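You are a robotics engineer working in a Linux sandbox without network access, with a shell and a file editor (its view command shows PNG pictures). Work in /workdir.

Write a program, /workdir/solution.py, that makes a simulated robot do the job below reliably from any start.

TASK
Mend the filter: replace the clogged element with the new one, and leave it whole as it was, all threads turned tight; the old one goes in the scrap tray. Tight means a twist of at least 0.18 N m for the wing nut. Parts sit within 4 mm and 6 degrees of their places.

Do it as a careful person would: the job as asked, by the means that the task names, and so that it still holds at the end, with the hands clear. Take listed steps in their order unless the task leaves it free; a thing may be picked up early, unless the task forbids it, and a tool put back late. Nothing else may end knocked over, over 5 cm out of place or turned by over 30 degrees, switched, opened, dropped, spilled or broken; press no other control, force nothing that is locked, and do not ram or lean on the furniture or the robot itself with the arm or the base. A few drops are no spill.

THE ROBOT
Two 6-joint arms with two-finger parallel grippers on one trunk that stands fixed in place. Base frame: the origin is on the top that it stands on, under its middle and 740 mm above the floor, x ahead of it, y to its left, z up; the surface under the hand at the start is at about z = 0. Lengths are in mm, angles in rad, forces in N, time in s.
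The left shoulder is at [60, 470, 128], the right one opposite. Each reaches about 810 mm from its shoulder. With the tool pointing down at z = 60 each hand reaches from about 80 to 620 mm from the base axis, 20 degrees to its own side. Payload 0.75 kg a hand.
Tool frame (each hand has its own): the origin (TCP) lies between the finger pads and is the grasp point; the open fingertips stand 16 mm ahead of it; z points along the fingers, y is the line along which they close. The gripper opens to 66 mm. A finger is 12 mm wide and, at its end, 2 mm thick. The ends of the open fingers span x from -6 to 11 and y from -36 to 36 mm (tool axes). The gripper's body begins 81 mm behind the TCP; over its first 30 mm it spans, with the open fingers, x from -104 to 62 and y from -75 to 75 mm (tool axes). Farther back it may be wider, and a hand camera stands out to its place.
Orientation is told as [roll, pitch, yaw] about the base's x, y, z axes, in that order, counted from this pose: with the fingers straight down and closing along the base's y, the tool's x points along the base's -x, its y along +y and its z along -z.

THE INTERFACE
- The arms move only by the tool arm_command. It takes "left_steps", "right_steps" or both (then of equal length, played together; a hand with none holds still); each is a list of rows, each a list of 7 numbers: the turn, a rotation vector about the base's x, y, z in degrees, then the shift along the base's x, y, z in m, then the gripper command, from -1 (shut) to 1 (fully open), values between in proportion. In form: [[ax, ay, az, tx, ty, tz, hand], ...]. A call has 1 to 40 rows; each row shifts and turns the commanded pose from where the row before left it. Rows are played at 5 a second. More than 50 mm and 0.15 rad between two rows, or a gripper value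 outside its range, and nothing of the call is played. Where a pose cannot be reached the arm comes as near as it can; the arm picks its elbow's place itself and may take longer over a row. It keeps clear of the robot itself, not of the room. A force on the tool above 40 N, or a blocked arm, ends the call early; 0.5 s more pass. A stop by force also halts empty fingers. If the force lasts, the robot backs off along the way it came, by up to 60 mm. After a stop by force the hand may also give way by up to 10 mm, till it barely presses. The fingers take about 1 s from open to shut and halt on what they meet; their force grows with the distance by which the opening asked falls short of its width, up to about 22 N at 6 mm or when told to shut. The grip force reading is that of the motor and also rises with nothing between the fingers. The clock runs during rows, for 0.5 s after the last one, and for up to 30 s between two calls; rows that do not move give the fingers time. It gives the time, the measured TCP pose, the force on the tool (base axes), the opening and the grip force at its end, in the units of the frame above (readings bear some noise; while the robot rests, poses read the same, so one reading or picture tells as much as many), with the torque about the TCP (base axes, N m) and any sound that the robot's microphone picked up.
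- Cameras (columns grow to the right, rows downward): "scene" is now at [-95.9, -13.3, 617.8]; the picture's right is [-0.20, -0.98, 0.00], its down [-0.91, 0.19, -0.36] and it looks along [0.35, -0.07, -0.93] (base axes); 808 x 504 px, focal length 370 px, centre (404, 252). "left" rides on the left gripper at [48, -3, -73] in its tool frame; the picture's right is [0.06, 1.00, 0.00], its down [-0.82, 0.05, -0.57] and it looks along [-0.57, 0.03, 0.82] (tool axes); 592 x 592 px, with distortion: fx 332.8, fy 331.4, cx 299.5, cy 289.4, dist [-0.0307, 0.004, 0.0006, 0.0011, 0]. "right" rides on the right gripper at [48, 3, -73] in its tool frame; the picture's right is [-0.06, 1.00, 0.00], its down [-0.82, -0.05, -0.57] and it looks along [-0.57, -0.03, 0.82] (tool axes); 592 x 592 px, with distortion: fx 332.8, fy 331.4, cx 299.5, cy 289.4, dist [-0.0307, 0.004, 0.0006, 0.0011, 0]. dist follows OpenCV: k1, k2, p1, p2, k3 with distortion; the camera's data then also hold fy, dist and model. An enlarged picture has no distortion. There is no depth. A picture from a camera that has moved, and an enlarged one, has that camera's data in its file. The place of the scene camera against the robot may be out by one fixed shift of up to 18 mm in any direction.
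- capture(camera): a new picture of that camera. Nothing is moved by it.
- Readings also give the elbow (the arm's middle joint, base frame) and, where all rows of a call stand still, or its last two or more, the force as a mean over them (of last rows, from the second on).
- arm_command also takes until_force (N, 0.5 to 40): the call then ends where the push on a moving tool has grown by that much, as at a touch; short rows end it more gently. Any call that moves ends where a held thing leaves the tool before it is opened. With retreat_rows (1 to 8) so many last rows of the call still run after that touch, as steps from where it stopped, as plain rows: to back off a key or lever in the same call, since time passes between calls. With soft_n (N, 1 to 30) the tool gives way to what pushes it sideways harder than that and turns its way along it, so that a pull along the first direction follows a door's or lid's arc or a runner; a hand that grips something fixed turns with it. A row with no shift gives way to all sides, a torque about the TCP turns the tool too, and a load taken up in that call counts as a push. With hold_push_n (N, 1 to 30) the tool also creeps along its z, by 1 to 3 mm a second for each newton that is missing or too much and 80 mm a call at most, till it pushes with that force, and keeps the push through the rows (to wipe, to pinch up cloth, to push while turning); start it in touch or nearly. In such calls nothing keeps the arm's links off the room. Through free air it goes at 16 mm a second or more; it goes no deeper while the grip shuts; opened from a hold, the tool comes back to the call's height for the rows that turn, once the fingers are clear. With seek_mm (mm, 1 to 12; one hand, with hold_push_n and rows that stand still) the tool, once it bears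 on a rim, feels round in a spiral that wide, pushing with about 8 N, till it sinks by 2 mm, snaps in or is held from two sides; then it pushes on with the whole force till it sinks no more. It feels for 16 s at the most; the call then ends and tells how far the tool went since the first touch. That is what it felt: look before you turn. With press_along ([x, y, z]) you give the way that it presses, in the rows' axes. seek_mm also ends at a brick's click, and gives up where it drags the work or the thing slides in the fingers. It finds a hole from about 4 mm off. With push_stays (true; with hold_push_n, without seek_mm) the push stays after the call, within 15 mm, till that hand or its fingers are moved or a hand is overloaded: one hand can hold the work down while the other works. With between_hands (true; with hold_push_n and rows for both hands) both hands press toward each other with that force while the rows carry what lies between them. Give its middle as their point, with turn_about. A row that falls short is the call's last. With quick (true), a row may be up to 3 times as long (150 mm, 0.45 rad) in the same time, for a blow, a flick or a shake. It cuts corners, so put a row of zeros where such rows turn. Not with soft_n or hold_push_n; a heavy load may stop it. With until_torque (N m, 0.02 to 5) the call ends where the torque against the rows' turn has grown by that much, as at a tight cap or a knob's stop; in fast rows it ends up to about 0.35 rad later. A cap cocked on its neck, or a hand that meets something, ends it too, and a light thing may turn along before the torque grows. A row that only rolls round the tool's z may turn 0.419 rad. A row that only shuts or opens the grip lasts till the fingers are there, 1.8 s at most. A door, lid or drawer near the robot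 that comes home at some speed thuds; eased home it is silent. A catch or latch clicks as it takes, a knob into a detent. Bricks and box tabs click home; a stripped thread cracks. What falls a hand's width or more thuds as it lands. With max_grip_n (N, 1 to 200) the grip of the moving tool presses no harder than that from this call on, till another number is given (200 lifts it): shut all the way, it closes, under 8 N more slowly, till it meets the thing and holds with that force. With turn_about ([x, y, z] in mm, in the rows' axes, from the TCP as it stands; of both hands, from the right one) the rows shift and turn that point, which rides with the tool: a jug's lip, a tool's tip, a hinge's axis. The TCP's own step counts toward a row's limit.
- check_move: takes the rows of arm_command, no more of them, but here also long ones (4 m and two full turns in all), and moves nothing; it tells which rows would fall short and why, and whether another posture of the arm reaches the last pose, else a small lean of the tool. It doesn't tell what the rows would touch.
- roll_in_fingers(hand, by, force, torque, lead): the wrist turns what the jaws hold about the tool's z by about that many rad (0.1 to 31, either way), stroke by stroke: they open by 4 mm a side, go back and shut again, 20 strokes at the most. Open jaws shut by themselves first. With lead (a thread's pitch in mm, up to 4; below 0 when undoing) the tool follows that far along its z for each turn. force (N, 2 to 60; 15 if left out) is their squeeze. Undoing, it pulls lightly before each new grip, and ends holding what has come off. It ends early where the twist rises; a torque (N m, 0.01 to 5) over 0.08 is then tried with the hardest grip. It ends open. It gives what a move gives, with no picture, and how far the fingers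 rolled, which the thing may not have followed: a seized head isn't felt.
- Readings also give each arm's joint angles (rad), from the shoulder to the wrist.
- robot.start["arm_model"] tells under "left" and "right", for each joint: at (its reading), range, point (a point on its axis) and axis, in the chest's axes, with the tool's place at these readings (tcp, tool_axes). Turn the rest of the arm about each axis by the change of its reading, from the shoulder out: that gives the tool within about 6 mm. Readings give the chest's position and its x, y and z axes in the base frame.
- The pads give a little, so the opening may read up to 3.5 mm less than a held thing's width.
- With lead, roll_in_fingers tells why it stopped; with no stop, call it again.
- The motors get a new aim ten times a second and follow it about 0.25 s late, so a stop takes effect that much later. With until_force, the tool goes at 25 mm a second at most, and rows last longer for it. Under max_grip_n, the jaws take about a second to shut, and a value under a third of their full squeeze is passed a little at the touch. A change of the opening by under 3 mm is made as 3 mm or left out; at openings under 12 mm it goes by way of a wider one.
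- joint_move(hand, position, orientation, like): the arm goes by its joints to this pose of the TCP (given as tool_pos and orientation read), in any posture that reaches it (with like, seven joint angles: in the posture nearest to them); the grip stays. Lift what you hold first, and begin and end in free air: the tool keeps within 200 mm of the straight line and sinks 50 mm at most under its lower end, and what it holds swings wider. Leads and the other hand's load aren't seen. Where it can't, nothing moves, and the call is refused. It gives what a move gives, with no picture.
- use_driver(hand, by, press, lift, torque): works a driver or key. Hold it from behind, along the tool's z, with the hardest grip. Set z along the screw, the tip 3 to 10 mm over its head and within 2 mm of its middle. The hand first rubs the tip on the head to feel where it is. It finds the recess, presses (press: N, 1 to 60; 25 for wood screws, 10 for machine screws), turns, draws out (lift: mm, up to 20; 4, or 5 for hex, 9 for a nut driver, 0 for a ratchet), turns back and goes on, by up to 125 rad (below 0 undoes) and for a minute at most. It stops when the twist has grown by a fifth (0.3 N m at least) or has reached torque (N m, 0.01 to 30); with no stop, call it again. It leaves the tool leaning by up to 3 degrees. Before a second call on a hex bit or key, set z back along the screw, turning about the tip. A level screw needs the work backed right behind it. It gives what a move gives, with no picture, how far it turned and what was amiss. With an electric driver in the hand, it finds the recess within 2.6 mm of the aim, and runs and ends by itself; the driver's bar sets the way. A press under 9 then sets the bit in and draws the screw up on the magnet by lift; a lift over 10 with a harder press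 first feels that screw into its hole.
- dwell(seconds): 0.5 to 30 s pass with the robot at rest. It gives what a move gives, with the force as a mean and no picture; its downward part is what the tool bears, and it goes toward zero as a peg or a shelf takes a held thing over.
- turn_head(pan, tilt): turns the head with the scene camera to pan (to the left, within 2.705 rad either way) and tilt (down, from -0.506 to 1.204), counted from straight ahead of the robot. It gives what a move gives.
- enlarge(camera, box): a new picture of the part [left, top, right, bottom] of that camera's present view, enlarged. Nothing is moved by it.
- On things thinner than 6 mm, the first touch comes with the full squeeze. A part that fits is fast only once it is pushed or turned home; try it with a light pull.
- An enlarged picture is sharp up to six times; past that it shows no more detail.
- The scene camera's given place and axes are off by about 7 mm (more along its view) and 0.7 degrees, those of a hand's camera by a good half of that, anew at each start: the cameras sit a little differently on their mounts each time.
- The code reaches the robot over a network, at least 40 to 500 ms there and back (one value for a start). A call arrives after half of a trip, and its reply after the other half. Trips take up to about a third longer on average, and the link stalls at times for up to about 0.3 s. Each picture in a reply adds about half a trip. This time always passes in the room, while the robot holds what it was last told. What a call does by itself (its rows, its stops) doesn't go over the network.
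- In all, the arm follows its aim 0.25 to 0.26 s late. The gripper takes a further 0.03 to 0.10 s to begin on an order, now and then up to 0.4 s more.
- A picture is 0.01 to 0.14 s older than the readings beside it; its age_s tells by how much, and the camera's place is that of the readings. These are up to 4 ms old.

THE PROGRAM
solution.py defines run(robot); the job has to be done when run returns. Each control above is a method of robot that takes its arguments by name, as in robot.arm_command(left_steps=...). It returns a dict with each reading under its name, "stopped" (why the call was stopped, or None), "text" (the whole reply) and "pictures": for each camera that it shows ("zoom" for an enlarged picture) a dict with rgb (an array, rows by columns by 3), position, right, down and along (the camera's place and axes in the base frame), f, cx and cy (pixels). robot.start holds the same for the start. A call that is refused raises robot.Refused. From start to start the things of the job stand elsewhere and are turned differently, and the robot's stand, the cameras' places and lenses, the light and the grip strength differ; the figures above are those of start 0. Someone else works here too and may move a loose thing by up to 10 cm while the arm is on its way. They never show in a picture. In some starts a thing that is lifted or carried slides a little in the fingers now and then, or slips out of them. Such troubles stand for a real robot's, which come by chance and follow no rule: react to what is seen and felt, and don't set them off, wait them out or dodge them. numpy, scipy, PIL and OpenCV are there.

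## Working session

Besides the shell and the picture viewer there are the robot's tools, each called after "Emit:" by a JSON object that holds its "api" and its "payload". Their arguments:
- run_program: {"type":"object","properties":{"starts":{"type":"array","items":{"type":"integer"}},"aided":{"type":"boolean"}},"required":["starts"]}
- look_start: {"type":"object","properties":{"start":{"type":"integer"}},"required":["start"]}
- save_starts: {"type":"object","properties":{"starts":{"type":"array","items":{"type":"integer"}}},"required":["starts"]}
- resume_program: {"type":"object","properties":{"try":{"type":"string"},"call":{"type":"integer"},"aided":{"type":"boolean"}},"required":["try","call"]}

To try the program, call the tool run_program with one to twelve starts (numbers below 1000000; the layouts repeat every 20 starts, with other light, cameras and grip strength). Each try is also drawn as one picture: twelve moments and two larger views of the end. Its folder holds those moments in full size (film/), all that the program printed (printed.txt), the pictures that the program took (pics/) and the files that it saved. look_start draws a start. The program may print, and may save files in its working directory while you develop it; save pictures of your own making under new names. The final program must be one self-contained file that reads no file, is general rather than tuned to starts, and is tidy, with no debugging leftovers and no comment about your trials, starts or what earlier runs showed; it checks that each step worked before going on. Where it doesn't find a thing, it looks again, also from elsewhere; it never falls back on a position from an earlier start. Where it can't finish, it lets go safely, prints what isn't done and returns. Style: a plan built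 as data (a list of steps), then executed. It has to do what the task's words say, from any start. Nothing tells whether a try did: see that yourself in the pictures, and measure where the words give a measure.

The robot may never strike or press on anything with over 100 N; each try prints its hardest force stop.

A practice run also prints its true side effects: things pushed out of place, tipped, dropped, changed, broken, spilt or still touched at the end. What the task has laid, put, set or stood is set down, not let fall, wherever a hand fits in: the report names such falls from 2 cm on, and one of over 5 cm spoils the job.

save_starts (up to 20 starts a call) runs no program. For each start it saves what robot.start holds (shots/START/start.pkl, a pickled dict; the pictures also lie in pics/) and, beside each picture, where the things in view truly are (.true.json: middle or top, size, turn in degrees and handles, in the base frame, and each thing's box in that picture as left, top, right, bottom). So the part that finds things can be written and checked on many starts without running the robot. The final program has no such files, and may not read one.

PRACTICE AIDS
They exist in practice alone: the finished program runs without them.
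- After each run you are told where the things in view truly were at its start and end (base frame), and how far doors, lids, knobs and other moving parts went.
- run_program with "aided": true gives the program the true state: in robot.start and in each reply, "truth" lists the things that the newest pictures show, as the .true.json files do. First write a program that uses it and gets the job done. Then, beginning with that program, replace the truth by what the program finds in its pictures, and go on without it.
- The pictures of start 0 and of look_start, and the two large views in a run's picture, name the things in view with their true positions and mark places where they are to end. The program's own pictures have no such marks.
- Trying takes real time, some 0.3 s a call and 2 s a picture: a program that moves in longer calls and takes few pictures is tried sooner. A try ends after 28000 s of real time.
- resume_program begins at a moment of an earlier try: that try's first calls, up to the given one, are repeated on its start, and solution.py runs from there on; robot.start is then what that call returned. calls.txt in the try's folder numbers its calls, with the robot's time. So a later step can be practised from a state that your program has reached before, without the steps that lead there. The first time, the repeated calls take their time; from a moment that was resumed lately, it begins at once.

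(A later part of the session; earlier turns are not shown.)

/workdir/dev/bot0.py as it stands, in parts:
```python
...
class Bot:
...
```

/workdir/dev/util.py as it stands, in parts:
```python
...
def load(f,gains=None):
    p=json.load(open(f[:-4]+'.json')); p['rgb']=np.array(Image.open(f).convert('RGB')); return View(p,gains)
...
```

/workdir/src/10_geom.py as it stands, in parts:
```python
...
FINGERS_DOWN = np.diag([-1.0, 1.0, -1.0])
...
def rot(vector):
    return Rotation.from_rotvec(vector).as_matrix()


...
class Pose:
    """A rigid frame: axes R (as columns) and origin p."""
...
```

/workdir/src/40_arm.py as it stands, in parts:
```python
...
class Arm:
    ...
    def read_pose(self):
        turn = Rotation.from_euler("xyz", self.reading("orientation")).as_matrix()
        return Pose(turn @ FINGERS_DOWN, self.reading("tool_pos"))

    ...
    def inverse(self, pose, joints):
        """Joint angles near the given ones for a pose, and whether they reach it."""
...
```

```bash
cd /workdir && cat src/40_arm.py dev/models0.py dev/hand0.py dev/bot0.py dev/util.py
```

```text
# ---------------------------------------------------------------- arms

JOINTS = [0, 1, 3, 4, 5, 6]
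DEAD_BAND = np.array([5.3, 12.5, 6.5, 0.8, 0.8, 5.3]) / 1000
FULL_OPENING = 66.0


class Trouble(Exception):
    """A step did not work."""


class Arm:
    """One arm. Its joints trail their command by a dead band, which every move makes up for."""

    def __init__(self, bot, hand):
        self.bot, self.hand = bot, hand
        model, chest = bot.state["arm_model"][hand], np.array(bot.state["chest position"])
        self.zero = np.array(model["at"])[JOINTS]
        self.limits = np.array(model["range"])[JOINTS]
        self.pivots = np.array(model["point"])[JOINTS] + chest
        self.axes = np.array([unit(axis) for axis in np.array(model["axis"])[JOINTS]])
        self.tool_zero = Pose(rot(rotvec(np.array(model["tool_axes"]).T)), np.array(model["tcp"]) + chest)
        self.shoulder = self.pivots[1]
        self.lead = np.zeros(6)
        self.grip = 1.0

    def reading(self, name):
        return np.array(self.bot.state[f"{self.hand}_{name}"], float)

    @property
    def read_pose(self):
        turn = Rotation.from_euler("xyz", self.reading("orientation")).as_matrix()
        return Pose(turn @ FINGERS_DOWN, self.reading("tool_pos"))

    @property
    def opening(self):
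        return float(self.reading("opening"))

    @property
    def joints(self):
        return self.inverse(self.read_pose, self.reading("joint angles")[JOINTS])[0]

    def forward(self, joints):
        """The tool's pose and its Jacobian."""
        chain, axes, pivots = Pose(), [], []
        for axis, pivot, turn in zip(self.axes, self.pivots, Rotation.from_rotvec(
                self.axes * (joints - self.zero)[:, None]).as_matrix()):
            axes.append(chain.R @ axis)
            pivots.append(chain(pivot))
            chain = chain @ Pose(turn, pivot - turn @ pivot)
        tool = chain @ self.tool_zero
        return tool, np.vstack([np.cross(axes, tool.p - np.array(pivots)).T, np.array(axes).T])

    def inverse(self, pose, joints):
        """Joint angles near the given ones for a pose, and whether they reach it."""
        joints, scale = np.array(joints, float), np.repeat([1.0, 200.0], 3)
        for _ in range(25):
            tool, jacobian = self.forward(joints)
            miss = np.r_[pose.p - tool.p, rotvec(pose.R @ tool.R.T)] * scale
            if np.abs(miss).max() < 0.02:
                return joints, True
            jacobian = jacobian * scale[:, None]
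            step = np.linalg.solve(jacobian.T @ jacobian + 4 * np.eye(6), jacobian.T @ miss)
            joints = np.clip(joints + step / max(1, np.abs(step).max() / 0.4), *self.limits.T)
        return joints, False

    def play(self, path, still=1, **options):
        """Sends the joints along a path, one row for each of its points."""
        start = self.joints
        lead, last, aim, rows = self.lead.copy(), start, self.forward(start + self.lead)[0], []
        for joints in path:
            moving = np.abs(joints - last) > 0.0008
            lead = np.where(moving, DEAD_BAND * np.sign(joints - last), lead)
            last = np.where(moving, joints, last)
            goal = self.forward(last + lead)[0]
            rows.append([*np.degrees(rotvec(goal.R @ aim.R.T)), *((goal.p - aim.p) / 1000), self.grip])
            aim = goal
        rows += [[0.0] * 6 + [self.grip]] * still
        reply = self.send(rows, **options)
        shortfall = last - self.joints
        self.lead = np.where(np.abs(self.joints - start) > 0.002, lead, np.clip(lead + shortfall, -DEAD_BAND, DEAD_BAND))
        return reply

    def send(self, rows, **options):
        for first in range(0, len(rows), 40):
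            steps = [[float(x) for x in row] for row in rows[first:first + 40]]
            reply = self.bot.call("arm_command", **{self.hand + "_steps": steps}, **options)
            if reply["stopped"]:
                break
        return reply

    def line(self, goal, step=25.0, **options):
        """Moves the read pose straight to the goal."""
        here, joints = self.read_pose, self.joints
        turn = rotvec(goal.R @ here.R.T)
        count = int(np.ceil(max(np.linalg.norm(goal.p - here.p) / step, np.linalg.norm(turn) / 0.1, 1e-3)))
        path = []
        for share in np.arange(1, count + 1) / count:
            joints, _ = self.inverse(Pose(rot(turn * share) @ here.R, here.p + share * (goal.p - here.p)), joints)
            path.append(joints)
        return self.play(path, **options)

class Solid:
    def __init__(self, points, colour, weight=1.0):
        self.points, self.colour, self.weight = np.array(points, float), colour, weight
def lathe(*profile, sides=48, at=(0, 0)):
    a = np.arange(sides) * 2 * np.pi / sides
    return np.vstack([np.column_stack([at[0] + r * np.cos(a), at[1] + r * np.sin(a), np.full(sides, z)]) for r, z in profile])
def block(xs, ys, zs):
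    return np.array([[x, y, z] for x in xs for y in ys for z in zs],float)
D=dict(px=55,py=75,pz=6,bx=45,by=65,bz=9.5,br=5.5,nz=54,ny=86,nr=4,hy0=56,hy1=63,hr=8.5,qx=12,qy=56,qz=68,
       cr=39,cz0=76,cz1=120,kr=15,kz0=128,kz1=144,ur=9,uz=156,sz=160,sr=3.2,wx=22.5,wz=168,wz1=160,wt=2,wx2=17,wx1=19,wz0=153)
def base(d):
    S=[Solid(block((-d['px'],d['px']),(-d['py'],d['py']),(0,d['pz'])),'dark')]
    S+=[Solid(lathe((d['br'],d['bz']),sides=6,at=(a*d['bx'],b*d['by'])),'light',2) for a in(-1,1) for b in(-1,1)]
    for b in (-1,1):
        along=np.array([[1,0,0],[0,0,1],[0,b,0]])
        S.append(Solid(lathe((d['nr'],d['hy1']),(d['nr'],d['ny']),sides=24)@along+[0,0,d['nz']],'yellow',2))
        S.append(Solid(lathe((d['hr'],d['hy0']),(d['hr'],d['hy1']),sides=6)@along+[0,0,d['nz']],'yellow',0))
        S.append(Solid(block((-d['qx'],d['qx']),(b*38,b*d['qy']),(6,d['qz'])),'light',0.3))
    S.append(Solid(lathe((40,30),(39,76)),'light',0))
    return S
def cover(d):
    return [Solid(lathe((d['cr'],d['cz0']),(d['cr'],d['cz1']),(d['kr'],d['kz0'])),'paint'),Solid(lathe((d['kr'],d['kz0']),(d['kr'],d['kz1'])),'paint')]
def nut(d):
    S=[Solid(lathe((d['ur'],144),(d['ur'],d['uz'])),'yellow')]
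    S.append(Solid(lathe((d['sr'],d['sz'])),'light'))
    for b in (-1,1):
        S.append(Solid([[x,b*y,z] for x in(-d['wt'],d['wt']) for y,z in((8,146),(8,156),(d['wx2'],d['wz']),(d['wx'],d['wz']-1),(d['wx'],d['wz1']),(d['wx1'],d['wz0']))],'yellow'))
    return S
G=dict(xa=-6,xb=6,yi=0,yo=2,zt=16,ra=-20,rb=20,ri=1,ro=14,dx=0,dr=0)
def fingers(d,o):
    S=[]
    for s in (-1,1):
        P=[[x+s*d['dx'],s*(o/2+y),d['zt']] for x in(d['xa'],d['xb']) for y in(d['yi'],d['yo'])]
        P+=[[x+s*d['dr'],s*(o/2+y),-25] for x in(d['ra'],d['rb']) for y in(d['ri'],d['ro'])]
        S.append(Solid(P,'black'))
    return S
D.update({'pz': 3.64, 'bx': 43.89, 'by': 63.82, 'bz': 7.71, 'br': 5.38, 'nz': 51.49, 'ny': 82.98, 'nr': 4.84,'qx': 13.56, 'qy': 55.15, 'qz': 63.68, 'cr': 39.5, 'cz1': 120.74, 'ur': 9.16, 'uz': 155.01, 'sz': 158, 'sr': 3.2, 'wx': 21.74, 'wz': 166.53, 'wz1': 162.0, 'wt': 2.33, 'wx2': 13.15, 'wx1': 19.52, 'wz0': 152.0})
G.update({'xa': -2.45, 'xb': 7.55, 'yo': 1.96, 'ra': -25.45, 'rb': 15.05, 'ri': 8.44, 'ro': 23.07})
class Hand(Arm):
    def __init__(s,bot,h):
        super().__init__(bot,h)
        v=View(bot.state['pictures'][h] if h in bot.state['pictures'] else bot.call('capture',camera=h)['pictures'][h]); s.lens=s.read_pose.inv@v.camera; s.lens.p=np.array([48,3. if h=='right' else -3.,-73]); s.fixR=np.eye(3); s.fixp=np.zeros(3)
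    @property
    def pose(s): r=s.read_pose; return Pose(s.fixR@r.R,r.p+s.fixp)
    def go(s,g,**k): return s.line(Pose(s.fixR.T@g.R,g.p-s.fixp),**k)
    def look(s,box=(130,30,470,370)):
        v=View(s.bot.call('enlarge',camera=s.hand,box=list(box))['pictures']['zoom']); v.camera=s.pose@s.lens; return v
    def calib(s):
        v=s.look((100,120,500,520)); B=[(fingers(G,s.opening),s.pose)]
        sh,sc=sweep(v,B,0,70); p,share=fit(v,[(B[0][0],slid(v,s.pose,[0,0,16],sh))],0,[5,5,5,.4,.4,.4],reaches=(24,16,10,6,4,3))
        s.lens=p.inv@v.camera; print('lens',s.lens.p,sh,round(sc,2),round(share,2))
    def locate(s,W,S,radius=20,box=(130,30,470,370)):
        v=s.look(box); Fg=(fingers(G,s.opening),s.pose)
        sh,sc=sweep(v,[(S,W),Fg],0,radius)
        c=v.project(W([0,0,70])); A=W.turned(swing(v.rays(c),v.rays(c+sh)),v.camera.p)
        A,share=fit(v,[(S,A),Fg],0,[15,15,15,5,5,5],pivot=(0,0,100),reaches=(20,14,9,6,4,3,3))
        t=W@A.inv@s.pose; r=s.read_pose; s.fixR=t.R@r.R.T; s.fixp=t.p-r.p
        print(s.bot.n,'loc',sh,round(sc,2),round(share,2),'fix',np.degrees(rotvec(s.fixR)).round(2).tolist(),s.fixp,'at',t.p-W.p,'tilt',np.degrees(t.z[:2]))
        s.bot.log[-1]['cam']=((t@s.lens).R,(t@s.lens).p); s.bot.log[-1]['tool']=(t.R,t.p)
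        return v
    def set(s,g,rows=6): s.grip=g; return s.play([],still=rows)
    def show(s): print(s.bot.n,s.hand[0],s.pose.p,'yaw %.0f'%np.degrees(Pose(s.pose.R@FINGERS_DOWN).yaw),'F',s.reading('contact_force'),'M',s.reading('moment').tolist(),'o',s.opening,s.reading('gripper_force'))
def setup(robot):
    b=Bot(robot); b.arms={h:Hand(b,h) for h in('left','right')}; return b
def roll(a,by,dz=0,rate=0.14,**k):
    """turn about the tool axis; by>0 is counter-clockwise seen from above"""
    q=a.joints; n=int(np.ceil(abs(by)/rate)); sg=np.sign(a.forward(q)[1][5,5]); p=a.read_pose
    q1=a.inverse(p.shifted([0,0,dz]),q)[0] if dz else q.copy()
    q1=q1.copy(); q1[5]+=by*sg
    return a.play([q+(q1-q)*(i+1)/n for i in range(n)],**k)
def T(b,name):
    t=b.truth(name); return t and (t['centre'],t['yaw'],t['tilt'],t['foot_top_z'])
import pickle
np.set_printoptions(precision=1,suppress=True,linewidth=200)
class Bot:
    def __init__(s,robot):
        s.robot=robot; s.state=dict(robot.start); s.state.setdefault('pictures',{}); s.log=[]; s.n=0; s.tag=''
        print('start keys',[k for k in s.state if not k.startswith(('left','right'))])
        if 'left_tool_pos' not in s.state: s.call('dwell',seconds=0.5)
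        s.arms={h:Arm(s,h) for h in('left','right')}
    def call(s,name,**k):
        r=getattr(s.robot,name)(**k); s.n+=1; s.state.update(r)
        rec={a:b for a,b in s.state.items() if a!='pictures'}
        rec['pictures']={c:{a:b for a,b in p.items() if a!='rgb'} for c,p in r.get('pictures',{}).items()}
        rec.update(n=s.n,name=name,args=k,tag=s.tag); s.log.append(rec)
        if r.get('stopped'): print(s.n,'stopped',r['stopped'])
        return r
    def save(s): pickle.dump(s.log,open('log.pkl','wb'))
    def truth(s,name):
        for t in s.state.get('truth',[]):
            if t['name']==name and 'centre' in t: return t
def down(p,yaw=0): return Pose(rot(UP*yaw)@FINGERS_DOWN,p)
import json,pickle,glob,os,sys
from PIL import Image
np.set_printoptions(precision=2,suppress=True,linewidth=200)
def load(f,gains=None):
    p=json.load(open(f[:-4]+'.json')); p['rgb']=np.array(Image.open(f).convert('RGB')); return View(p,gains)
def overlay(v,bodies,owns=None,sc=1,crop=None):
    im=np.clip(v.rgb,0,255).astype(np.uint8); im=cv2.resize(im,None,fx=sc,fy=sc,interpolation=cv2.INTER_CUBIC)
    for o in (owns if owns is not None else range(len(bodies))):
        for s,pl,n in outline_points(v,bodies,o):
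            px=v.project(bodies[o][1](pl)); off,cl=find_borders(v,px,n,s.colour,3)
            for u,ok in zip((px+0.5)*sc-0.5,(cl>0.3)&(abs(off)<1.5)):
                cv2.circle(im,tuple(np.round(u*8).astype(int)),6,(255,0,255) if ok else (255,0,0),-1,cv2.LINE_AA,3)
    if crop is not None:
        c=np.array(crop)*sc; im=im[int(max(c[1],0)):int(c[3]),int(max(c[0],0)):int(c[2])]
    return im
def sheet(ims,cols,out='/tmp/a.png',labels=None):
    h=max(i.shape[0] for i in ims); w=max(i.shape[1] for i in ims); rows=-(-len(ims)//cols)
    M=np.zeros((h*rows,w*cols,3),np.uint8)
    for k,i in enumerate(ims):
        i=np.ascontiguousarray(i)
        if labels: cv2.putText(i,str(labels[k]),(3,14),0,0.45,(255,255,0),1,cv2.LINE_AA)
        M[k//cols*h:k//cols*h+i.shape[0],k%cols*w:k%cols*w+i.shape[1]]=i
    Image.fromarray(M).save(out)
def calibrate(views,poses,build,d,free,rounds=4,reach=4,prior=3.0,posefree=True):
    """views[i] sees build(d,i) (list of solids) at poses[i]; fits dims and poses together"""
    from scipy.optimize import least_squares
    from scipy.sparse import lil_matrix
    d=dict(d); d0=dict(d)
    for it in range(rounds):
        rows=[];rhs=[];W=[];n=len(free)+6*len(views)
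        for i,v in enumerate(views):
            S=build(d,i); Sd=[build({**d,k:d[k]+0.05},i) for k in free]
            for s,pl,nm in outline_points(v,[(S,poses[i])],0):
                si=[j for j,x in enumerate(S) if x is s][0]
                # locate each sample between two vertices
                hull=cv2.convexHull(v.project(poses[i](s.points)).astype(np.float32),returnPoints=False)[:,0]
                A=s.points[hull];Bv=s.points[np.roll(hull,-1)];e=Bv-A
                lam=np.clip(np.einsum('nkc,kc->nk',pl[:,None]-A,e)/(np.sum(e*e,1)+1e-9),0,1)
                k=np.argmin(np.linalg.norm(A+lam[...,None]*e-pl[:,None],axis=2),1); l=lam[np.arange(len(pl)),k][:,None]
                px=v.project(poses[i](pl)); off,cl=find_borders(v,px,nm,s.colour,reach)
                Jm=np.zeros((len(pl),n))
                for j in range(len(free)):
                    P=Sd[j][si].points; q=P[hull[k]]*(1-l)+P[np.roll(hull,-1)[k]]*l
                    Jm[:,j]=np.sum((v.project(poses[i](q))-px)*nm,1)/0.05
                for j in range(6):
                    x=np.zeros(6);x[j]=0.01
                    Jm[:,len(free)+6*i+j]=np.sum((v.project(poses[i].turned(rot(np.radians(x[3:])),poses[i].p).shifted(x[:3])(pl))-px)*nm,1)/0.01
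                rows.append(Jm);rhs.append(off);W.append(ramp(cl,0.2,0.5)*s.weight/(1+(off/(reach/4))**2))
        Jm=np.vstack(rows);r=np.concatenate(rhs);W=np.concatenate(W)
        reg=np.r_[np.full(len(free),1/prior**2),np.tile(1/np.array(posefree if not isinstance(posefree,bool) else [30,30,30,10,10,10],float)**2,len(views))]
        x=np.linalg.solve((Jm.T*W)@Jm+np.diag(reg),(Jm.T*W)@r-np.r_[[(d[k]-d0[k])/prior**2 for k in free],np.zeros(6*len(views))])
        for j,k in enumerate(free): d[k]+=x[j]
        for i in range(len(views)):
            y=x[len(free)+6*i:][:6]; poses[i]=poses[i].turned(rot(np.radians(y[3:])),poses[i].p).shifted(y[:3])
    print('rms',np.sqrt(np.sum(W*r*r)/W.sum()).round(2),{k:round(float(d[k]),2) for k in free})
    return d
```

```bash
cd /workdir && cat dev/e7.py dev/an4.py; cat tools/mont.py; cat start0/pics/000_scene.json; ls shots/0 shots/0/pics; cat shots/0/pics/*scene.true.json
```

```text
def run(robot):
    b=setup(robot)
    F=np.array(b.truth('wing nut')['centre'])*[1,1,0]; W=standing(F); S=base(D)+cover(D)
    a=b.arms['right' if F[1]<=0 else 'left']; o=b.arms['left' if F[1]<=0 else 'right']; s=np.sign(a.shoulder[1])
    o.line(down([250,-400*s,320]))
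    a.go(down([150,200*s,250],-s*1.57)); a.calib()
    a.go(down(F+[0,0,230],-s*1.57)); a.locate(W,S,120)
    a.go(down(F+[0,0,195],-1.57)); a.locate(W,S)
    z=162
    for k in range(30):
        a.go(down(F+[0,0,z],-1.57),step=4); 
        if k<2: a.locate(W,S); a.go(down(F+[0,0,z],-1.57),step=4)
        a.set(-1); a.show()
        roll(a,np.pi); a.show(); z0=a.pose.p[2]
        a.go(a.pose.shifted([0,0,5]),step=2); a.show(); z1=a.pose.p[2]
        a.locate(W,S); t=T(b,'wing nut'); print('NUT',k,t,'rise',round(z1-z0,1))
        if z1-z0>4 and t[3][0]>152: break
        z=t[3][0]+18
        a.go(a.pose.shifted([0,0,z0-z1]),step=2)
        a.set(1); roll(a,-np.pi)
    a.go(a.pose.shifted([0,0,15]),step=3); a.locate(W,S); print(T(b,'wing nut'))
    b.save()
for f in ('src/10_geom.py','src/30_vision.py','src/40_arm.py','dev/bot0.py','dev/util.py'): exec(open(f).read())
class R: pass
run,s,h,n0,n1=sys.argv[1],int(sys.argv[2]),sys.argv[3],int(sys.argv[4]),int(sys.argv[5])
r=R(); r.start=pickle.load(open(f'shots/{s}/start.pkl','rb')); b=Bot(r); a=b.arms[h]
c=Pose(FINGERS_DOWN,a.read_pose.p); qp=a.joints
np.set_printoptions(precision=1)
f=lambda v:' '.join('%5d'%x for x in np.round(v*1000))
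for rec in pickle.load(open(f'runs/{run}/log.pkl','rb')):
    if h+'_steps' not in rec['args']: continue
    for row in rec['args'][h+'_steps']: c=Pose(rot(np.radians(row[:3]))@c.R,c.p+np.array(row[3:6])*1000)
    b.state.update(rec); q=a.joints; qc,ok=a.inverse(c,q)
    if n0<=rec['n']<=n1: print(rec['n'],len(rec['args'][h+'_steps']),'z',a.read_pose.p[2],'c-m',c.p-a.read_pose.p,np.degrees(rotvec(c.R@a.read_pose.R.T)),'lead',f(qc-q),'dq',f(q-qp),[l[:90] for l in rec['text'].split('\n') if ':' not in l[:22] and l])
    qp=q
import sys
from PIL import Image, ImageDraw
out=sys.argv[1]; cols=int(sys.argv[2]); sc=float(sys.argv[3]); fs=sys.argv[4:]
ims=[Image.open(f).convert('RGB') for f in fs]
ims=[i.resize((int(i.width*sc),int(i.height*sc)),Image.LANCZOS) for i in ims]
w=max(i.width for i in ims);h=max(i.height for i in ims)
rows=(len(ims)+cols-1)//cols
M=Image.new('RGB',(w*cols,h*rows))
for k,i in enumerate(ims):
    ImageDraw.Draw(i).text((3,3),'/'.join(fs[k].split('/')[-3:]).replace('pics/',''),fill=(255,0,255))
    M.paste(i,((k%cols)*w,(k//cols)*h))
M.save(out)
{"position": [-95.9, -13.3, 617.8], "right": [-0.2042, -0.9789, 0.0], "down": [-0.9124, 0.1903, -0.3624], "along": [0.3547, -0.074, -0.932], "f": 370.1, "cx": 404.0, "cy": 252.0, "age_s": 0.037}shots/0:
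pics
start.pkl

shots/0/pics:
000_left.json
000_left.png
000_left.true.json
000_right.json
000_right.png
000_right.true.json
000_scene.json
000_scene.png
000_scene.true.json
{"time_s": 0.0, "things": [{"name": "new element", "centre": [42.0, -318.0, 33.0], "size": [55.0, 55.0, 66.0], "yaw": 135.0, "tilt": 0, "foot_top_z": [0.0, 66.0], "box": [547, 254, 599, 298]}, {"name": "filter cover", "centre": [150.0, -100.0, 110.0], "size": [78.0, 78.0, 68.0], "yaw": -90.0, "tilt": 0, "foot_top_z": [76.0, 144.0], "box": [402, 196, 456, 256]}, {"name": "wing nut", "centre": [150.0, -100.0, 156.0], "size": [45.0, 18.0, 24.0], "yaw": -90.0, "tilt": 0, "foot_top_z": [144.0, 168.0], "box": [415, 201, 447, 219]}, {"name": "scrap tray", "top": [150.0, 170.0, 4.0], "size": [134.0, 124.0], "yaw": -90.0}, {"name": "diesel filter leaflet", "centre": [363.0, -208.0, 133.0], "size": [420.0, 193.0, 265.0], "yaw": -81.0, "tilt": 0, "foot_top_z": [0.0, 265.0], "box": [314, 0, 588, 215]}, {"name": "spray can", "centre": [460.0, 460.0, 100.0], "size": [60.0, 60.0, 200.0], "yaw": -90.0, "tilt": 0, "foot_top_z": [0.0, 200.0], "box": [9, 81, 129, 175]}, {"name": "fuel filter box", "centre": [470.0, -555.0, 45.0], "size": [75.0, 75.0, 90.0], "yaw": -93.0, "tilt": 0, "foot_top_z": [0.0, 90.0], "box": [580, 20, 645, 88]}]}
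```

View /workdir/start0/pics/000_scene.png

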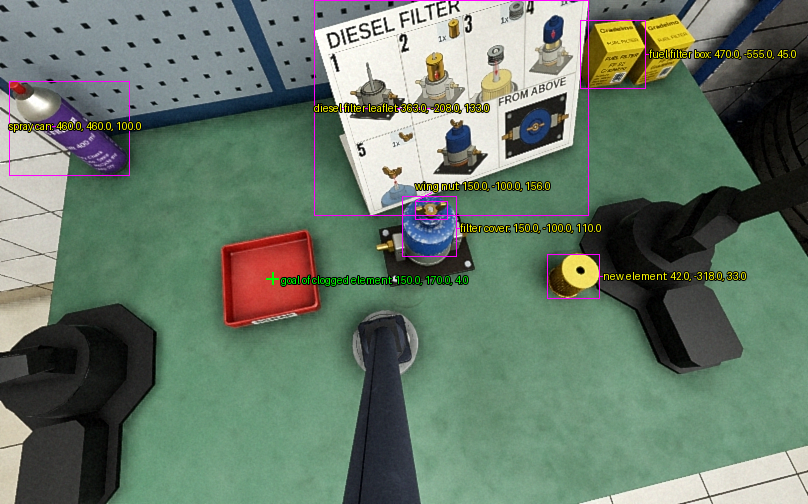

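```bash
cd /workdir && ls runs/010_start7 runs/010_start7/pics | head -80; cat runs/010_start7/printed.txt | tail -40; python3 - <<'E'
import pickle
s=pickle.load(open('shots/7/start.pkl','rb'))
print(s.keys()); print(s['text']); print(s['arm_model'])
E
```

```text
runs/010_start7:
calls.txt
film
film.png
log.pkl
pics
printed.txt
solution.py

runs/010_start7/pics:
000_left.json
000_left.png
000_right.json
000_right.png
000_scene.json
000_scene.png
004_zoom.json
004_zoom.png
006_zoom.json
006_zoom.png
009_zoom.json
009_zoom.png
011_zoom.json
011_zoom.png
018_zoom.json
018_zoom.png
025_zoom.json
025_zoom.png
032_zoom.json
032_zoom.png
043_zoom.json
043_zoom.png
053_zoom.json
053_zoom.png
064_zoom.json
064_zoom.png
074_zoom.json
074_zoom.png
084_zoom.json
084_zoom.png
094_zoom.json
094_zoom.png
104_zoom.json
104_zoom.png
113_zoom.json
113_zoom.png
123_zoom.json
123_zoom.png
132_zoom.json
132_zoom.png
141_zoom.json
141_zoom.png
151_zoom.json
151_zoom.png
153_zoom.json
153_zoom.png
64 loc [-8. -2.] 0.6 0.84 fix [-0.5, 1.18, -2.03] [ 3.9 -6.6 -1.9] at [ -2.7  -2.  163.3] tilt [-2.  -0.9]
NUT 6 ([200.0, 0.0, 160.0], -7.0, 0, [148.0, 172.0]) rise 0.1
69 r [199.7   0.6 157.5] yaw -90 F [ 0.2  4.4 -0.6] M [-0.05, 0.13, -0.1] o 39.1 32.8
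70 r [199.7  -3.5 156.1] yaw 90 F [-2.  -3.9  0. ] M [-0.07, -0.18, -0.12] o 38.2 33.0
71 r [199.6  -3.6 156.1] yaw 90 F [ -5.2 -18.2 -11.8] M [0.14, -0.32, -0.05] o 38.2 33.5
72 loc [0. 6.] 0.56 0.73 fix [-1.33, 1.33, -2.15] [ 4.3 -6.5 -1.9] at [  0.   -3.5 156.1] tilt [-1.9 -6. ]
NUT 7 ([200.0, 0.0, 160.0], 169.0, 0, [149.0, 172.0]) rise 0.0
77 r [200.6   0.2 155. ] yaw -90 F [-0.2  4.4  0.2] M [-0.06, -0.08, -0.04] o 37.2 33.0
78 r [199.8  -4.2 153.9] yaw 90 F [-5.3 -8.9 -2.8] M [-0.04, -0.41, -0.14] o 36.8 30.7
79 r [199.7  -4.4 153.9] yaw 90 F [ -8.  -17.7 -11.7] M [0.13, -0.31, -0.04] o 36.8 30.8
80 loc [-2.  0.] 0.66 0.74 fix [-1.34, 1.44, -2.09] [ 4.1 -6.5 -1.9] at [ -0.5  -4.4 153.9] tilt [-2.8 -6. ]
NUT 8 ([200.0, 0.0, 161.0], -17.0, 0, [149.0, 173.0]) rise 0.0
85 r [200.4  -0.4 156.3] yaw -90 F [2.7 7.  0. ] M [0.02, 0.15, 0.12] o 37.6 33.7
86 r [200.   -4.1 155.9] yaw 90 F [-3.5 -8.5 -2.7] M [0.01, -0.45, -0.13] o 36.8 32.6
87 r [200.   -4.3 155.9] yaw 90 F [ -4.1 -15.6 -12.2] M [0.16, -0.18, -0.11] o 36.8 33.0
88 loc [ 0. -2.] 0.64 0.74 fix [-1.46, 1.49, -2.25] [ 4.3 -5.9 -2.1] at [  0.2  -3.7 155.7] tilt [-1.3 -5.8]
NUT 9 ([200.0, 0.0, 162.0], 160.0, 0, [150.0, 173.0]) rise 0.0
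93 r [200.3  -0.7 156.1] yaw -90 F [0.3 8.5 0.9] M [-0.16, -0.11, 0.01] o 36.8 32.6
94 r [201.5   0.4 160.9] yaw 90 F [-4.3 -4.6 -6.3] M [0.28, -0.3, -0.2] o 33.0 33.1
95 r [201.5   0.5 160.9] yaw 90 F [ -4.5  -6.8 -15.1] M [0.36, -0.37, -0.15] o 33.0 33.1
96 loc [ 0. -4.] 0.44 0.68 fix [-2.2, 1.48, -2.17] [ 4.4 -4.1 -2.9] at [  1.6   2.3 160.1] tilt [-2.2 -4.7]
NUT 10 ([200.0, 0.0, 162.0], -140.0, 0, [150.0, 174.0]) rise 0.0
101 r [200.6   0.  157.4] yaw -90 F [2.6 4.7 0.3] M [0.1, 0.02, 0.04] o 32.3 33.3
102 stopped stopped in row 6 (right hand): the held thing left the tool; the commanded pose is now the measured one
102 r [201.7   0.  158.8] yaw -48 F [ 1.9  2.5 -0.4] M [-0.2, 0.0, -0.12] o 17.4 33.2
103 r [201.8   0.  158.8] yaw -48 F [ -3.   -8.1 -12.8] M [0.38, -0.22, 0.13] o 17.4 32.8
104 loc [ 0. -8.] 0.41 0.72 fix [-0.57, 0.53, -1.59] [ 3.7 -6.4 -1.6] at [  1.1  -2.3 160.1] tilt [-0.2  0.7]
NUT 11 ([200.0, 0.0, 162.0], -81.0, 0, [150.0, 174.0]) rise 0.0
109 r [199.7   0.9 160.1] yaw -90 F [-1.6 -6.9  0.9] M [0.11, 0.07, -0.01] o 17.0 33.0
110 r [200.   -2.3 159.4] yaw 90 F [ -3.3 -14.5   1.4] M [0.1, -0.04, -0.1] o 16.6 33.0
111 r [200.   -2.2 159.3] yaw 90 F [ -4.2 -16.   -4.4] M [0.16, -0.07, -0.06] o 16.6 33.2
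112 loc [-6.  8.] 0.52 0.79 fix [-1.28, 1.38, -2.19] [ 4.4 -6.5 -1.5] at [  0.7  -2.3 159.4] tilt [-2.6 -6.7]
NUT 12 ([200.0, 0.0, 163.0], 89.0, 0, [151.0, 174.0]) rise -0.1
117 r [200.6  -1.7 169.3] yaw -90 F [ 0.3  8.3 -0.3] M [-0.09, 0.07, -0.07] o 16.6 32.7
118 r [200.8  -0.2 169.9] yaw 90 F [-3.2  0.  -2. ] M [0.15, -0.23, -0.14] o 16.6 32.9
119 r [203.7  -1.7 177.3] yaw 90 F [-2.2 -7.8  0.3] M [-0.07, 0.04, -0.02] o 16.6 33.0
120 loc [0. 0.] 0.64 0.76 fix [-1.28, 1.59, -2.03] [ 4.7 -6.5 -2.1] at [  4.   -1.7 176.7] tilt [-2.4 -2.7]
NUT 13 ([203.0, -1.0, 171.0], -91.0, 0, [159.0, 183.0]) rise 7.4
122 loc [0. 0.] 0.65 0.72 fix [-1.32, 1.48, -2.09] [ 4.5 -6.5 -1.8] at [  5.3  -2.  188.4] tilt [-2.4 -3.1]
([204.0, -2.0, 182.0], -91.0, 0, [170.0, 194.0])
dict_keys(['stopped', 'text', 't', 'left_tool_pos', 'left_orientation', 'left_contact_force', 'left_moment', 'left_opening', 'left_gripper_force', 'left_joint angles', 'left_elbow', 'right_tool_pos', 'right_orientation', 'right_contact_force', 'right_moment', 'right_opening', 'right_gripper_force', 'right_joint angles', 'right_elbow', 'chest position', 'chest axes', 'head pan, tilt', 'pictures', 'arm_model'])
t: 0.0
left_tool_pos: [253.8, 140.7, 315.9]
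left_orientation: [0.017, 0.009, -0.005]
left_contact_force: [0.1, -1.2, 1.3]
left_moment: [-0.01, -0.03, -0.02]
left_opening: 65.9
left_gripper_force: 0.1
left_joint angles: [1.038, 0.148, 0.0, 1.084, 0.0, 1.93, 1.033]
left_elbow: [112.1, 381.1, 416.0]
right_tool_pos: [263.2, -118.9, 315.6]
right_orientation: [-0.017, 0.011, 0.007]
right_contact_force: [-0.6, 1.2, -1.0]
right_moment: [-0.06, 0.02, 0.01]
right_opening: 65.9
right_gripper_force: 0.1
right_joint angles: [1.045, 0.246, 0.0, 0.946, 0.002, 1.969, 1.038]
right_elbow: [125.9, -356.9, 404.0]
chest position: [-0.1, -0.0, 128.0]
chest axes: [[1.0, 0.0, 0.0], [0.0, 1.0, 0.0], [0.0, 0.0, 1.0]]
head pan, tilt: [-0.049, 1.141]
{'left': {'at': [1.03917, 0.14818, 0.00017, 1.08402, -0.00052, 1.92999, 1.03358], 'range': [[-3.05433, 3.05433], [-1.81514, 1.22173], [0.0, 0.0], [0.03491, 3.10669], [-3.05433, 3.05433], [-1.8326, 2.19911], [-3.05433, 3.05433]], 'point': [[60.0, 470.0, -48.0], [60.0, 470.0, 0.0], [60.0, 470.0, 0.0], [112.3, 381.0, 287.9], [208.0, 218.4, 354.4], [255.8, 137.1, 387.6], [254.7, 139.0, 282.9]], 'axis': [[0.0, 0.0, -1.0], [0.862, 0.507, 0.0], [0.0, 0.0, 0.0], [0.862, 0.507, 0.0], [-0.4782, 0.8131, -0.3321], [0.8619, 0.5071, 0.0005], [0.0101, -0.0181, 0.9998]], 'slides': [False, False, False, False, False, False, False], 'tcp': [253.8, 140.7, 187.9], 'tool_axes': [[-0.9999, 0.0044, 0.0094], [0.0046, 0.9998, 0.0181], [-0.0093, 0.0181, -0.9998]]}, 'right': {'at': [1.04545, 0.24662, 0.0, 0.94632, 0.00105, 1.96943, 1.0376], 'range': [[-3.05433, 3.05433], [-1.81514, 1.22173], [0.0, 0.0], [0.03491, 3.10669], [-3.05433, 3.05433], [-1.8326, 2.19911], [-3.05433, 3.05433]], 'point': [[60.0, -470.0, -48.0], [60.0, -470.0, 0.0], [60.0, -470.0, 0.0], [125.7, -356.7, 276.4], [218.9, -195.8, 350.2], [265.5, -115.4,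 387.1], [264.3, -117.2, 282.4]], 'axis': [[0.0, 0.0, 1.0], [-0.8652, 0.5014, 0.0], [0.0, 0.0, 0.0], [-0.8652, 0.5014, 0.0], [0.4661, 0.8042, 0.3689], [-0.8654, 0.5011, 0.001], [-0.0113, -0.0175, -0.9998]], 'slides': [False, False, False, False, False, False, False], 'tcp': [263.3, -118.9, 187.4], 'tool_axes': [[-0.9999, -0.0074, 0.0106], [-0.0075, 0.9998, -0.0174], [-0.0105, -0.0175, -0.9998]]}}
```

```bash
cd /workdir && cat > dev/an5.py <<'E'
for f in ('src/10_geom.py','src/30_vision.py','src/40_arm.py','dev/bot0.py','dev/util.py'): exec(open(f).read())
class R: pass
run,s,h,n0,n1,mode=sys.argv[1],int(sys.argv[2]),sys.argv[3],int(sys.argv[4]),int(sys.argv[5]),sys.argv[6]
r=R(); r.start=pickle.load(open(f'shots/{s}/start.pkl','rb')); b=Bot(r); a=b.arms[h]
c=Pose(FINGERS_DOWN,a.read_pose.p) if mode=='z' else a.read_pose; qp=a.joints
np.set_printoptions(precision=1)
f=lambda v:' '.join('%5d'%x for x in np.round(v*1000))
for rec in pickle.load(open(f'runs/{run}/log.pkl','rb')):
    if h+'_steps' not in rec['args']: continue
    for row in rec['args'][h+'_steps']: c=Pose(rot(np.radians(row[:3]))@c.R,c.p+np.array(row[3:6])*1000)
    b.state.update(rec); q=a.joints
    if rec['stopped']: c=a.read_pose
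    qc,ok=a.inverse(c,q)
    if n0<=rec['n']<=n1: print('%3d %2d'%(rec['n'],len(rec['args'][h+'_steps'])),'z %.1f'%a.read_pose.p[2],'c-m',f((c.p-a.read_pose.p)/1000),'lead',f(qc-q),'dq',f(q-qp),'q',f(q),[l[:90] for l in rec['text'].split('\n') if ':' not in l[:22] and l])
    qp=q
E
python3 dev/an5.py 010_start7 7 right 0 40 m | cut -c1-260; python3 dev/an5.py 010_start7 7 right 100 140 m | cut -c1-260;  python3 dev/an5.py 010_start7 7 left 0 140 m | cut -c1-260
```

```text
start keys ['stopped', 'text', 't', 'chest position', 'chest axes', 'head pan, tilt', 'pictures', 'arm_model']
  2 17 z 253.5 c-m     0     1    -2 lead    16    -5    11   -19   -19     3 dq   191  -498   811    21  -327 -1370 q  1236  -251  1756    22  1643  -332 ["right joints allow a turn about the tool's z of: [3.316, -2.618]"]
  4 10 z 219.0 c-m    -2     4     3 lead    16     1   -13   -27   -10    10 dq    40   783  -926   -17   161    38 q  1276   532   829     5  1804  -295 ["right joints allow a turn about the tool's z of: [3.316, -2.618]"]
  6 33 z 198.0 c-m    -1     3    -1 lead    -4   -11    23    21   -35     0 dq    21    -2    75   -17   -63  3122 q  1297   530   904   -11  1742  2827 ["right joints allow a turn about the tool's z of: [0.175, -5.76]"]
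  8 10 z 152.9 c-m     4     0    10 lead   -15   -28    13    19   -25   -16 dq   -11   -36   210    26  -214    -2 q  1286   494  1114    14  1528  2826 ["right joints allow a turn about the tool's z of: [0.175, -5.76]"]
 10  4 z 162.9 c-m     5     3    16 lead   -15   -30    -2    20   -23    -5 dq     1   -15    -9    -7    14     1 q  1287   479  1105     7  1542  2827 ["right joints allow a turn about the tool's z of: [0.175, -5.76]"]
 11  6 z 165.5 c-m     5     2    13 lead   -16   -25    -2    18   -20    -7 dq     1    -5     0     2    -4     2 q  1288   474  1105     9  1538  2829 ["right joints allow a turn about the tool's z of: [0.175, -5.76]"]
 12 24 z 166.4 c-m     5     2    12 lead     1   -12   -21   -23     0     0 dq    -2    37   -63     5    71 -3142 q  1285   511  1042    13  1609  -314 ["right joints allow a turn about the tool's z of: [3.316, -2.618]"]
 13  4 z 166.4 c-m     5     2    18 lead     1   -21   -24   -24     0     1 dq     0    10   -16     1    17    -1 q  1285   521  1025    14  1626  -315 ["right joints allow a turn about the tool's z of: [3.316, -2.618]"]
 15  2 z 166.4 c-m     5     2    18 lead     0   -21   -25   -22     1     2 dq     1    -1     1    -2    -1    -1 q  1286   520  1026    12  1625  -316 ["right joints allow a turn about the tool's z of: [3.316, -2.618]"]
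 16  6 z 172.1 c-m     5     3    12 lead     1   -20    -7   -23   -20     3 dq    -1    -1   -18     1    21    -1 q  1285   520  1008    13  1646  -317 ["right joints allow a turn about the tool's z of: [3.316, -2.618]"]
 17 24 z 180.9 c-m     4     2     3 lead   -15    -7     0    21   -15     3 dq    -2    42   -99     1    91  3136 q  1283   562   909    15  1737  2819 ["right joints allow a turn about the tool's z of: [0.175, -5.76]"]
 18  6 z 154.0 c-m     0     2    11 lead    -7   -26     8    19   -23    -7 dq    13   -77   217   -26  -211    18 q  1296   485  1126   -11  1526  2837 ["right joints allow a turn about the tool's z of: [0.175, -5.76]"]
 20  4 z 166.0 c-m     4     2    14 lead   -16   -29     0    24   -25   -19 dq   -11   -10   -23    19    13   -12 q  1285   475  1103     8  1540  2825 ["right joints allow a turn about the tool's z of: [0.175, -5.76]"]
 21  6 z 168.2 c-m     6     2    12 lead   -17   -25     2    18   -23   -17 dq     1    -3    -2     6    -1    -2 q  1286   471  1101    14  1538  2823 ["right joints allow a turn about the tool's z of: [0.175, -5.76]"]
 22 24 z 168.8 c-m     5     3    12 lead     3   -10   -22   -29    -5     4 dq    -7    37   -63    14    76 -3148 q  1278   508  1039    28  1615  -325 ["right joints allow a turn about the tool's z of: [3.316, -2.618]"]
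 23  4 z 168.8 c-m     5     3    17 lead     3   -18   -29   -28    -1     2 dq     0     8   -13    -1    13     1 q  1279   516  1026    27  1628  -325 ["right joints allow a turn about the tool's z of: [3.316, -2.618]"]
 25  2 z 168.8 c-m     5     3    17 lead     3   -18   -29   -28    -1     2 dq     0     0     0     0     0     0 q  1279   516  1026    27  1628  -325 ["right joints allow a turn about the tool's z of: [3.316, -2.618]"]
 26  6 z 175.4 c-m     3     3    11 lead     2   -19    -5   -19   -17     2 dq     1     1   -24    -9    17     0 q  1279   517  1002    18  1645  -324 ["right joints allow a turn about the tool's z of: [3.316, -2.618]"]
 27 24 z 183.3 c-m     3     1     3 lead   -14    -9     5    25   -16     3 dq     1    33   -82    -4    74  3140 q  1280   550   920    14  1718  2816 ["right joints allow a turn about the tool's z of: [0.175, -5.76]"]
 28  6 z 153.2 c-m    -2     2    11 lead    -4   -32    17    23   -28    -1 dq    17   -61   201   -28  -189    15 q  1297   489  1121   -14  1530  2830 ["right joints allow a turn about the tool's z of: [0.175, -5.76]"]
 29  6 z 153.3 c-m    -2     2    11 lead    -5   -25     5    23   -17    -2 dq     1    -8    12     0   -11     1 q  1298   482  1133   -14  1519  2831 ["right joints allow a turn about the tool's z of: [0.175, -5.76]"]
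 30 24 z 154.9 c-m    -3     0     9 lead    15    -9   -15   -24    17     2 dq    -1    36   -64     0    60 -3135 q  1298   517  1069   -15  1579  -304 ["right joints allow a turn about the tool's z of: [3.316, -2.618]"]
 31  4 z 154.9 c-m    -2     2    18 lead    14   -25   -18   -21     7     6 dq     1    16   -27    -3    29    -5 q  1299   534  1042   -17  1607  -309 ["right joints allow a turn about the tool's z of: [3.316, -2.618]"]
 33  2 z 155.0 c-m    -2     2    18 lead    14   -25   -18   -21     7     6 dq     0     0     0     0     0     0 q  1299   534  1042   -17  1607  -309 ["right joints allow a turn about the tool's z of: [3.316, -2.618]"]
 34  6 z 158.2 c-m     0     3    15 lead    10   -25    -7   -22   -15     7 dq     3     0   -11     1    21    -1 q  1302   534  1031   -17  1629  -310 ["right joints allow a turn about the tool's z of: [3.316, -2.618]"]
 35 24 z 170.0 c-m     5     3     3 lead   -17     0   -10    22   -11     0 dq    11    28   -86    -3    90  3145 q  1313   563   945   -19  1718  2834 ["right joints allow a turn about the tool's z of: [0.175, -5.76]"]
 36  3 z 156.2 c-m     3     1    10 lead   -16   -26    12    24   -27   -12 dq   -26   -81   179     6  -193    -9 q  1287   482  1124   -13  1526  2826 ["right joints allow a turn about the tool's z of: [0.175, -5.76]"]
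 37  6 z 156.3 c-m     7     0     9 lead   -22   -26    11    19   -28   -11 dq     6    -1     1     5     1    -1 q  1293   481  1125    -9  1527  2824 ["right joints allow a turn about the tool's z of: [0.175, -5.76]"]
 38 24 z 158.1 c-m     7    -3     8 lead    -3   -14    -2   -31     1    -1 dq    -4    48   -85    14    80 -3137 q  1288   529  1040     6  1607  -313 ["right joints allow a turn about the tool's z of: [3.316, -2.618]"]
 39  4 z 158.2 c-m     8    -1    16 lead    -4   -20   -21   -29     9     0 dq     1     6   -11    -2    11    -2 q  1290   535  1030     4  1618  -315 ["right joints allow a turn about the tool's z of: [3.316, -2.618]"]
start keys ['stopped', 'text', 't', 'chest position', 'chest axes', 'head pan, tilt', 'pictures', 'arm_model']
100  3 z 159.7 c-m    -4    -1     6 lead     0   -52    64    17   -64   220 dq     9  -101   217    -9  -222    15 q  1294   473  1127    -9  1518  2834 ["right joints allow a turn about the tool's z of: [0.175, -5.76]"]
101  6 z 160.3 c-m    -4     0     6 lead     0   -48    60    17   -64   220 dq     0    -4     4     0     0     0 q  1294   469  1131    -9  1518  2834 ["right joints allow a turn about the tool's z of: [0.175, -5.76]"]
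102 24 z 161.7 c-m     0     0     0 lead     0     0     0     0     0     0 dq    -6    -2    -2    11     0  -742 q  1288   467  1129     1  1518  2092 ["right joints allow a turn about the tool's z of: [0.873, -5.061]", 'stopped in row 6 (right hand): the 
103  4 z 161.7 c-m     1     2     9 lead     0    -4   -23     0    11     9 dq     0     4    -6     0     7    -9 q  1288   471  1123     2  1525  2083 ["right joints allow a turn about the tool's z of: [0.873, -5.061]"]
105  2 z 161.7 c-m     1     2     9 lead     0    -4   -23     0    11     9 dq     0     0     0     0     0     0 q  1288   471  1123     2  1525  2083 ["right joints allow a turn about the tool's z of: [0.873, -5.061]"]
106  6 z 163.7 c-m     1     2     7 lead     0    -3   -17    -1     7     6 dq     0     0    -6     1     4     3 q  1288   470  1117     3  1528  2086 ["right joints allow a turn about the tool's z of: [0.873, -5.061]"]
107 24 z 168.8 c-m    -2     3     2 lead     0    -8     8    13   -20     3 dq     0     0   -17   -17    20   966 q  1288   471  1100   -14  1548  3052 ['right hand out of reach, approached as far as the arm can: row 8 (row 8: joint 6 at its en', "right joi
108  4 z 161.1 c-m    -4     4    -1 lead     3     6    -6    15    -8   212 dq     3    29   -21    11    16  -209 q  1291   499  1078    -3  1564  2842 ["right joints allow a turn about the tool's z of: [0.175, -5.76]"]
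109  6 z 161.7 c-m    -2     3    -2 lead     0     0     7    15   -18   220 dq     3     6   -12    -1    11    -8 q  1294   506  1066    -4  1575  2835 ["right joints allow a turn about the tool's z of: [0.175, -5.76]"]
110 24 z 161.0 c-m    -3     7    -1 lead    12   -23    41    -9   -72  2189 dq     0    57   -92    -6   115 -3136 q  1294   563   974   -10  1690  -301 ["right joints allow a turn about the tool's z of: [3.316, -2.618]"]
111  4 z 160.9 c-m    -3     6     4 lead    12   -35    43    -8   -75  2191 dq     0    12   -19    -1    20    -2 q  1295   575   955   -11  1710  -303 ["right joints allow a turn about the tool's z of: [3.316, -2.618]"]
113  2 z 160.9 c-m    -3     6     4 lead    12   -35    43    -8   -75  2191 dq     0     0     0     0     0     0 q  1295   575   955   -11  1710  -303 ["right joints allow a turn about the tool's z of: [3.316, -2.618]"]
114  6 z 161.9 c-m    -2     2     3 lead    11   -35    48   -11   -61  2192 dq     1     1    -6     4   -14    -1 q  1296   576   949    -7  1696  -304 ["right joints allow a turn about the tool's z of: [3.316, -2.618]"]
115 24 z 166.8 c-m     3     1    -2 lead   -12    -6    16    15   -24   217 dq    12    77  -144    -3   142  3141 q  1308   652   805   -10  1837  2837 ["right joints allow a turn about the tool's z of: [0.175, -5.76]"]
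116  3 z 170.8 c-m     1    -1     6 lead    -8   -23    18    12   -19   228 dq   -22  -182   289    -2  -291   -11 q  1286   470  1094   -12  1546  2826 ["right joints allow a turn about the tool's z of: [0.175, -5.76]"]
117  6 z 170.8 c-m     6    -2     6 lead   -16   -21    14     5   -20   230 dq     7    -2     3     6     2    -2 q  1293   468  1098    -6  1548  2825 ["right joints allow a turn about the tool's z of: [0.175, -5.76]"]
118 24 z 171.4 c-m     6    -3     5 lead    -5   -38    45   -22   -47  2189 dq    -6    52   -88    15    90 -3143 q  1288   520  1009     9  1638  -318 ["right joints allow a turn about the tool's z of: [3.316, -2.618]"]
119  4 z 178.8 c-m     4     2    -5 lead     0   -15    43   -18   -58  2194 dq    -5     2   -29    -5    30    -6 q  1283   523   981     5  1668  -324 ["right joints allow a turn about the tool's z of: [3.316, -2.618]"]
121  6 z 190.2 c-m     3     2    -2 lead     3   -21    41   -18   -56  2195 dq    -3    11   -56     0    51    -2 q  1280   533   925     5  1719  -326 ["right joints allow a turn about the tool's z of: [3.316, -2.618]"]
start keys ['stopped', 'text', 't', 'chest position', 'chest axes', 'head pan, tilt', 'pictures', 'arm_model']
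  1 12 z 324.0 c-m    -2     3    -3 lead    -1    -8    18    -8    -2    -9 dq  -690  -617   611     9   -26  -677 q   348  -469  1696     9  1903   355 ["left joints allow a turn about the tool's z of: [3.316, -2.618]"]
```

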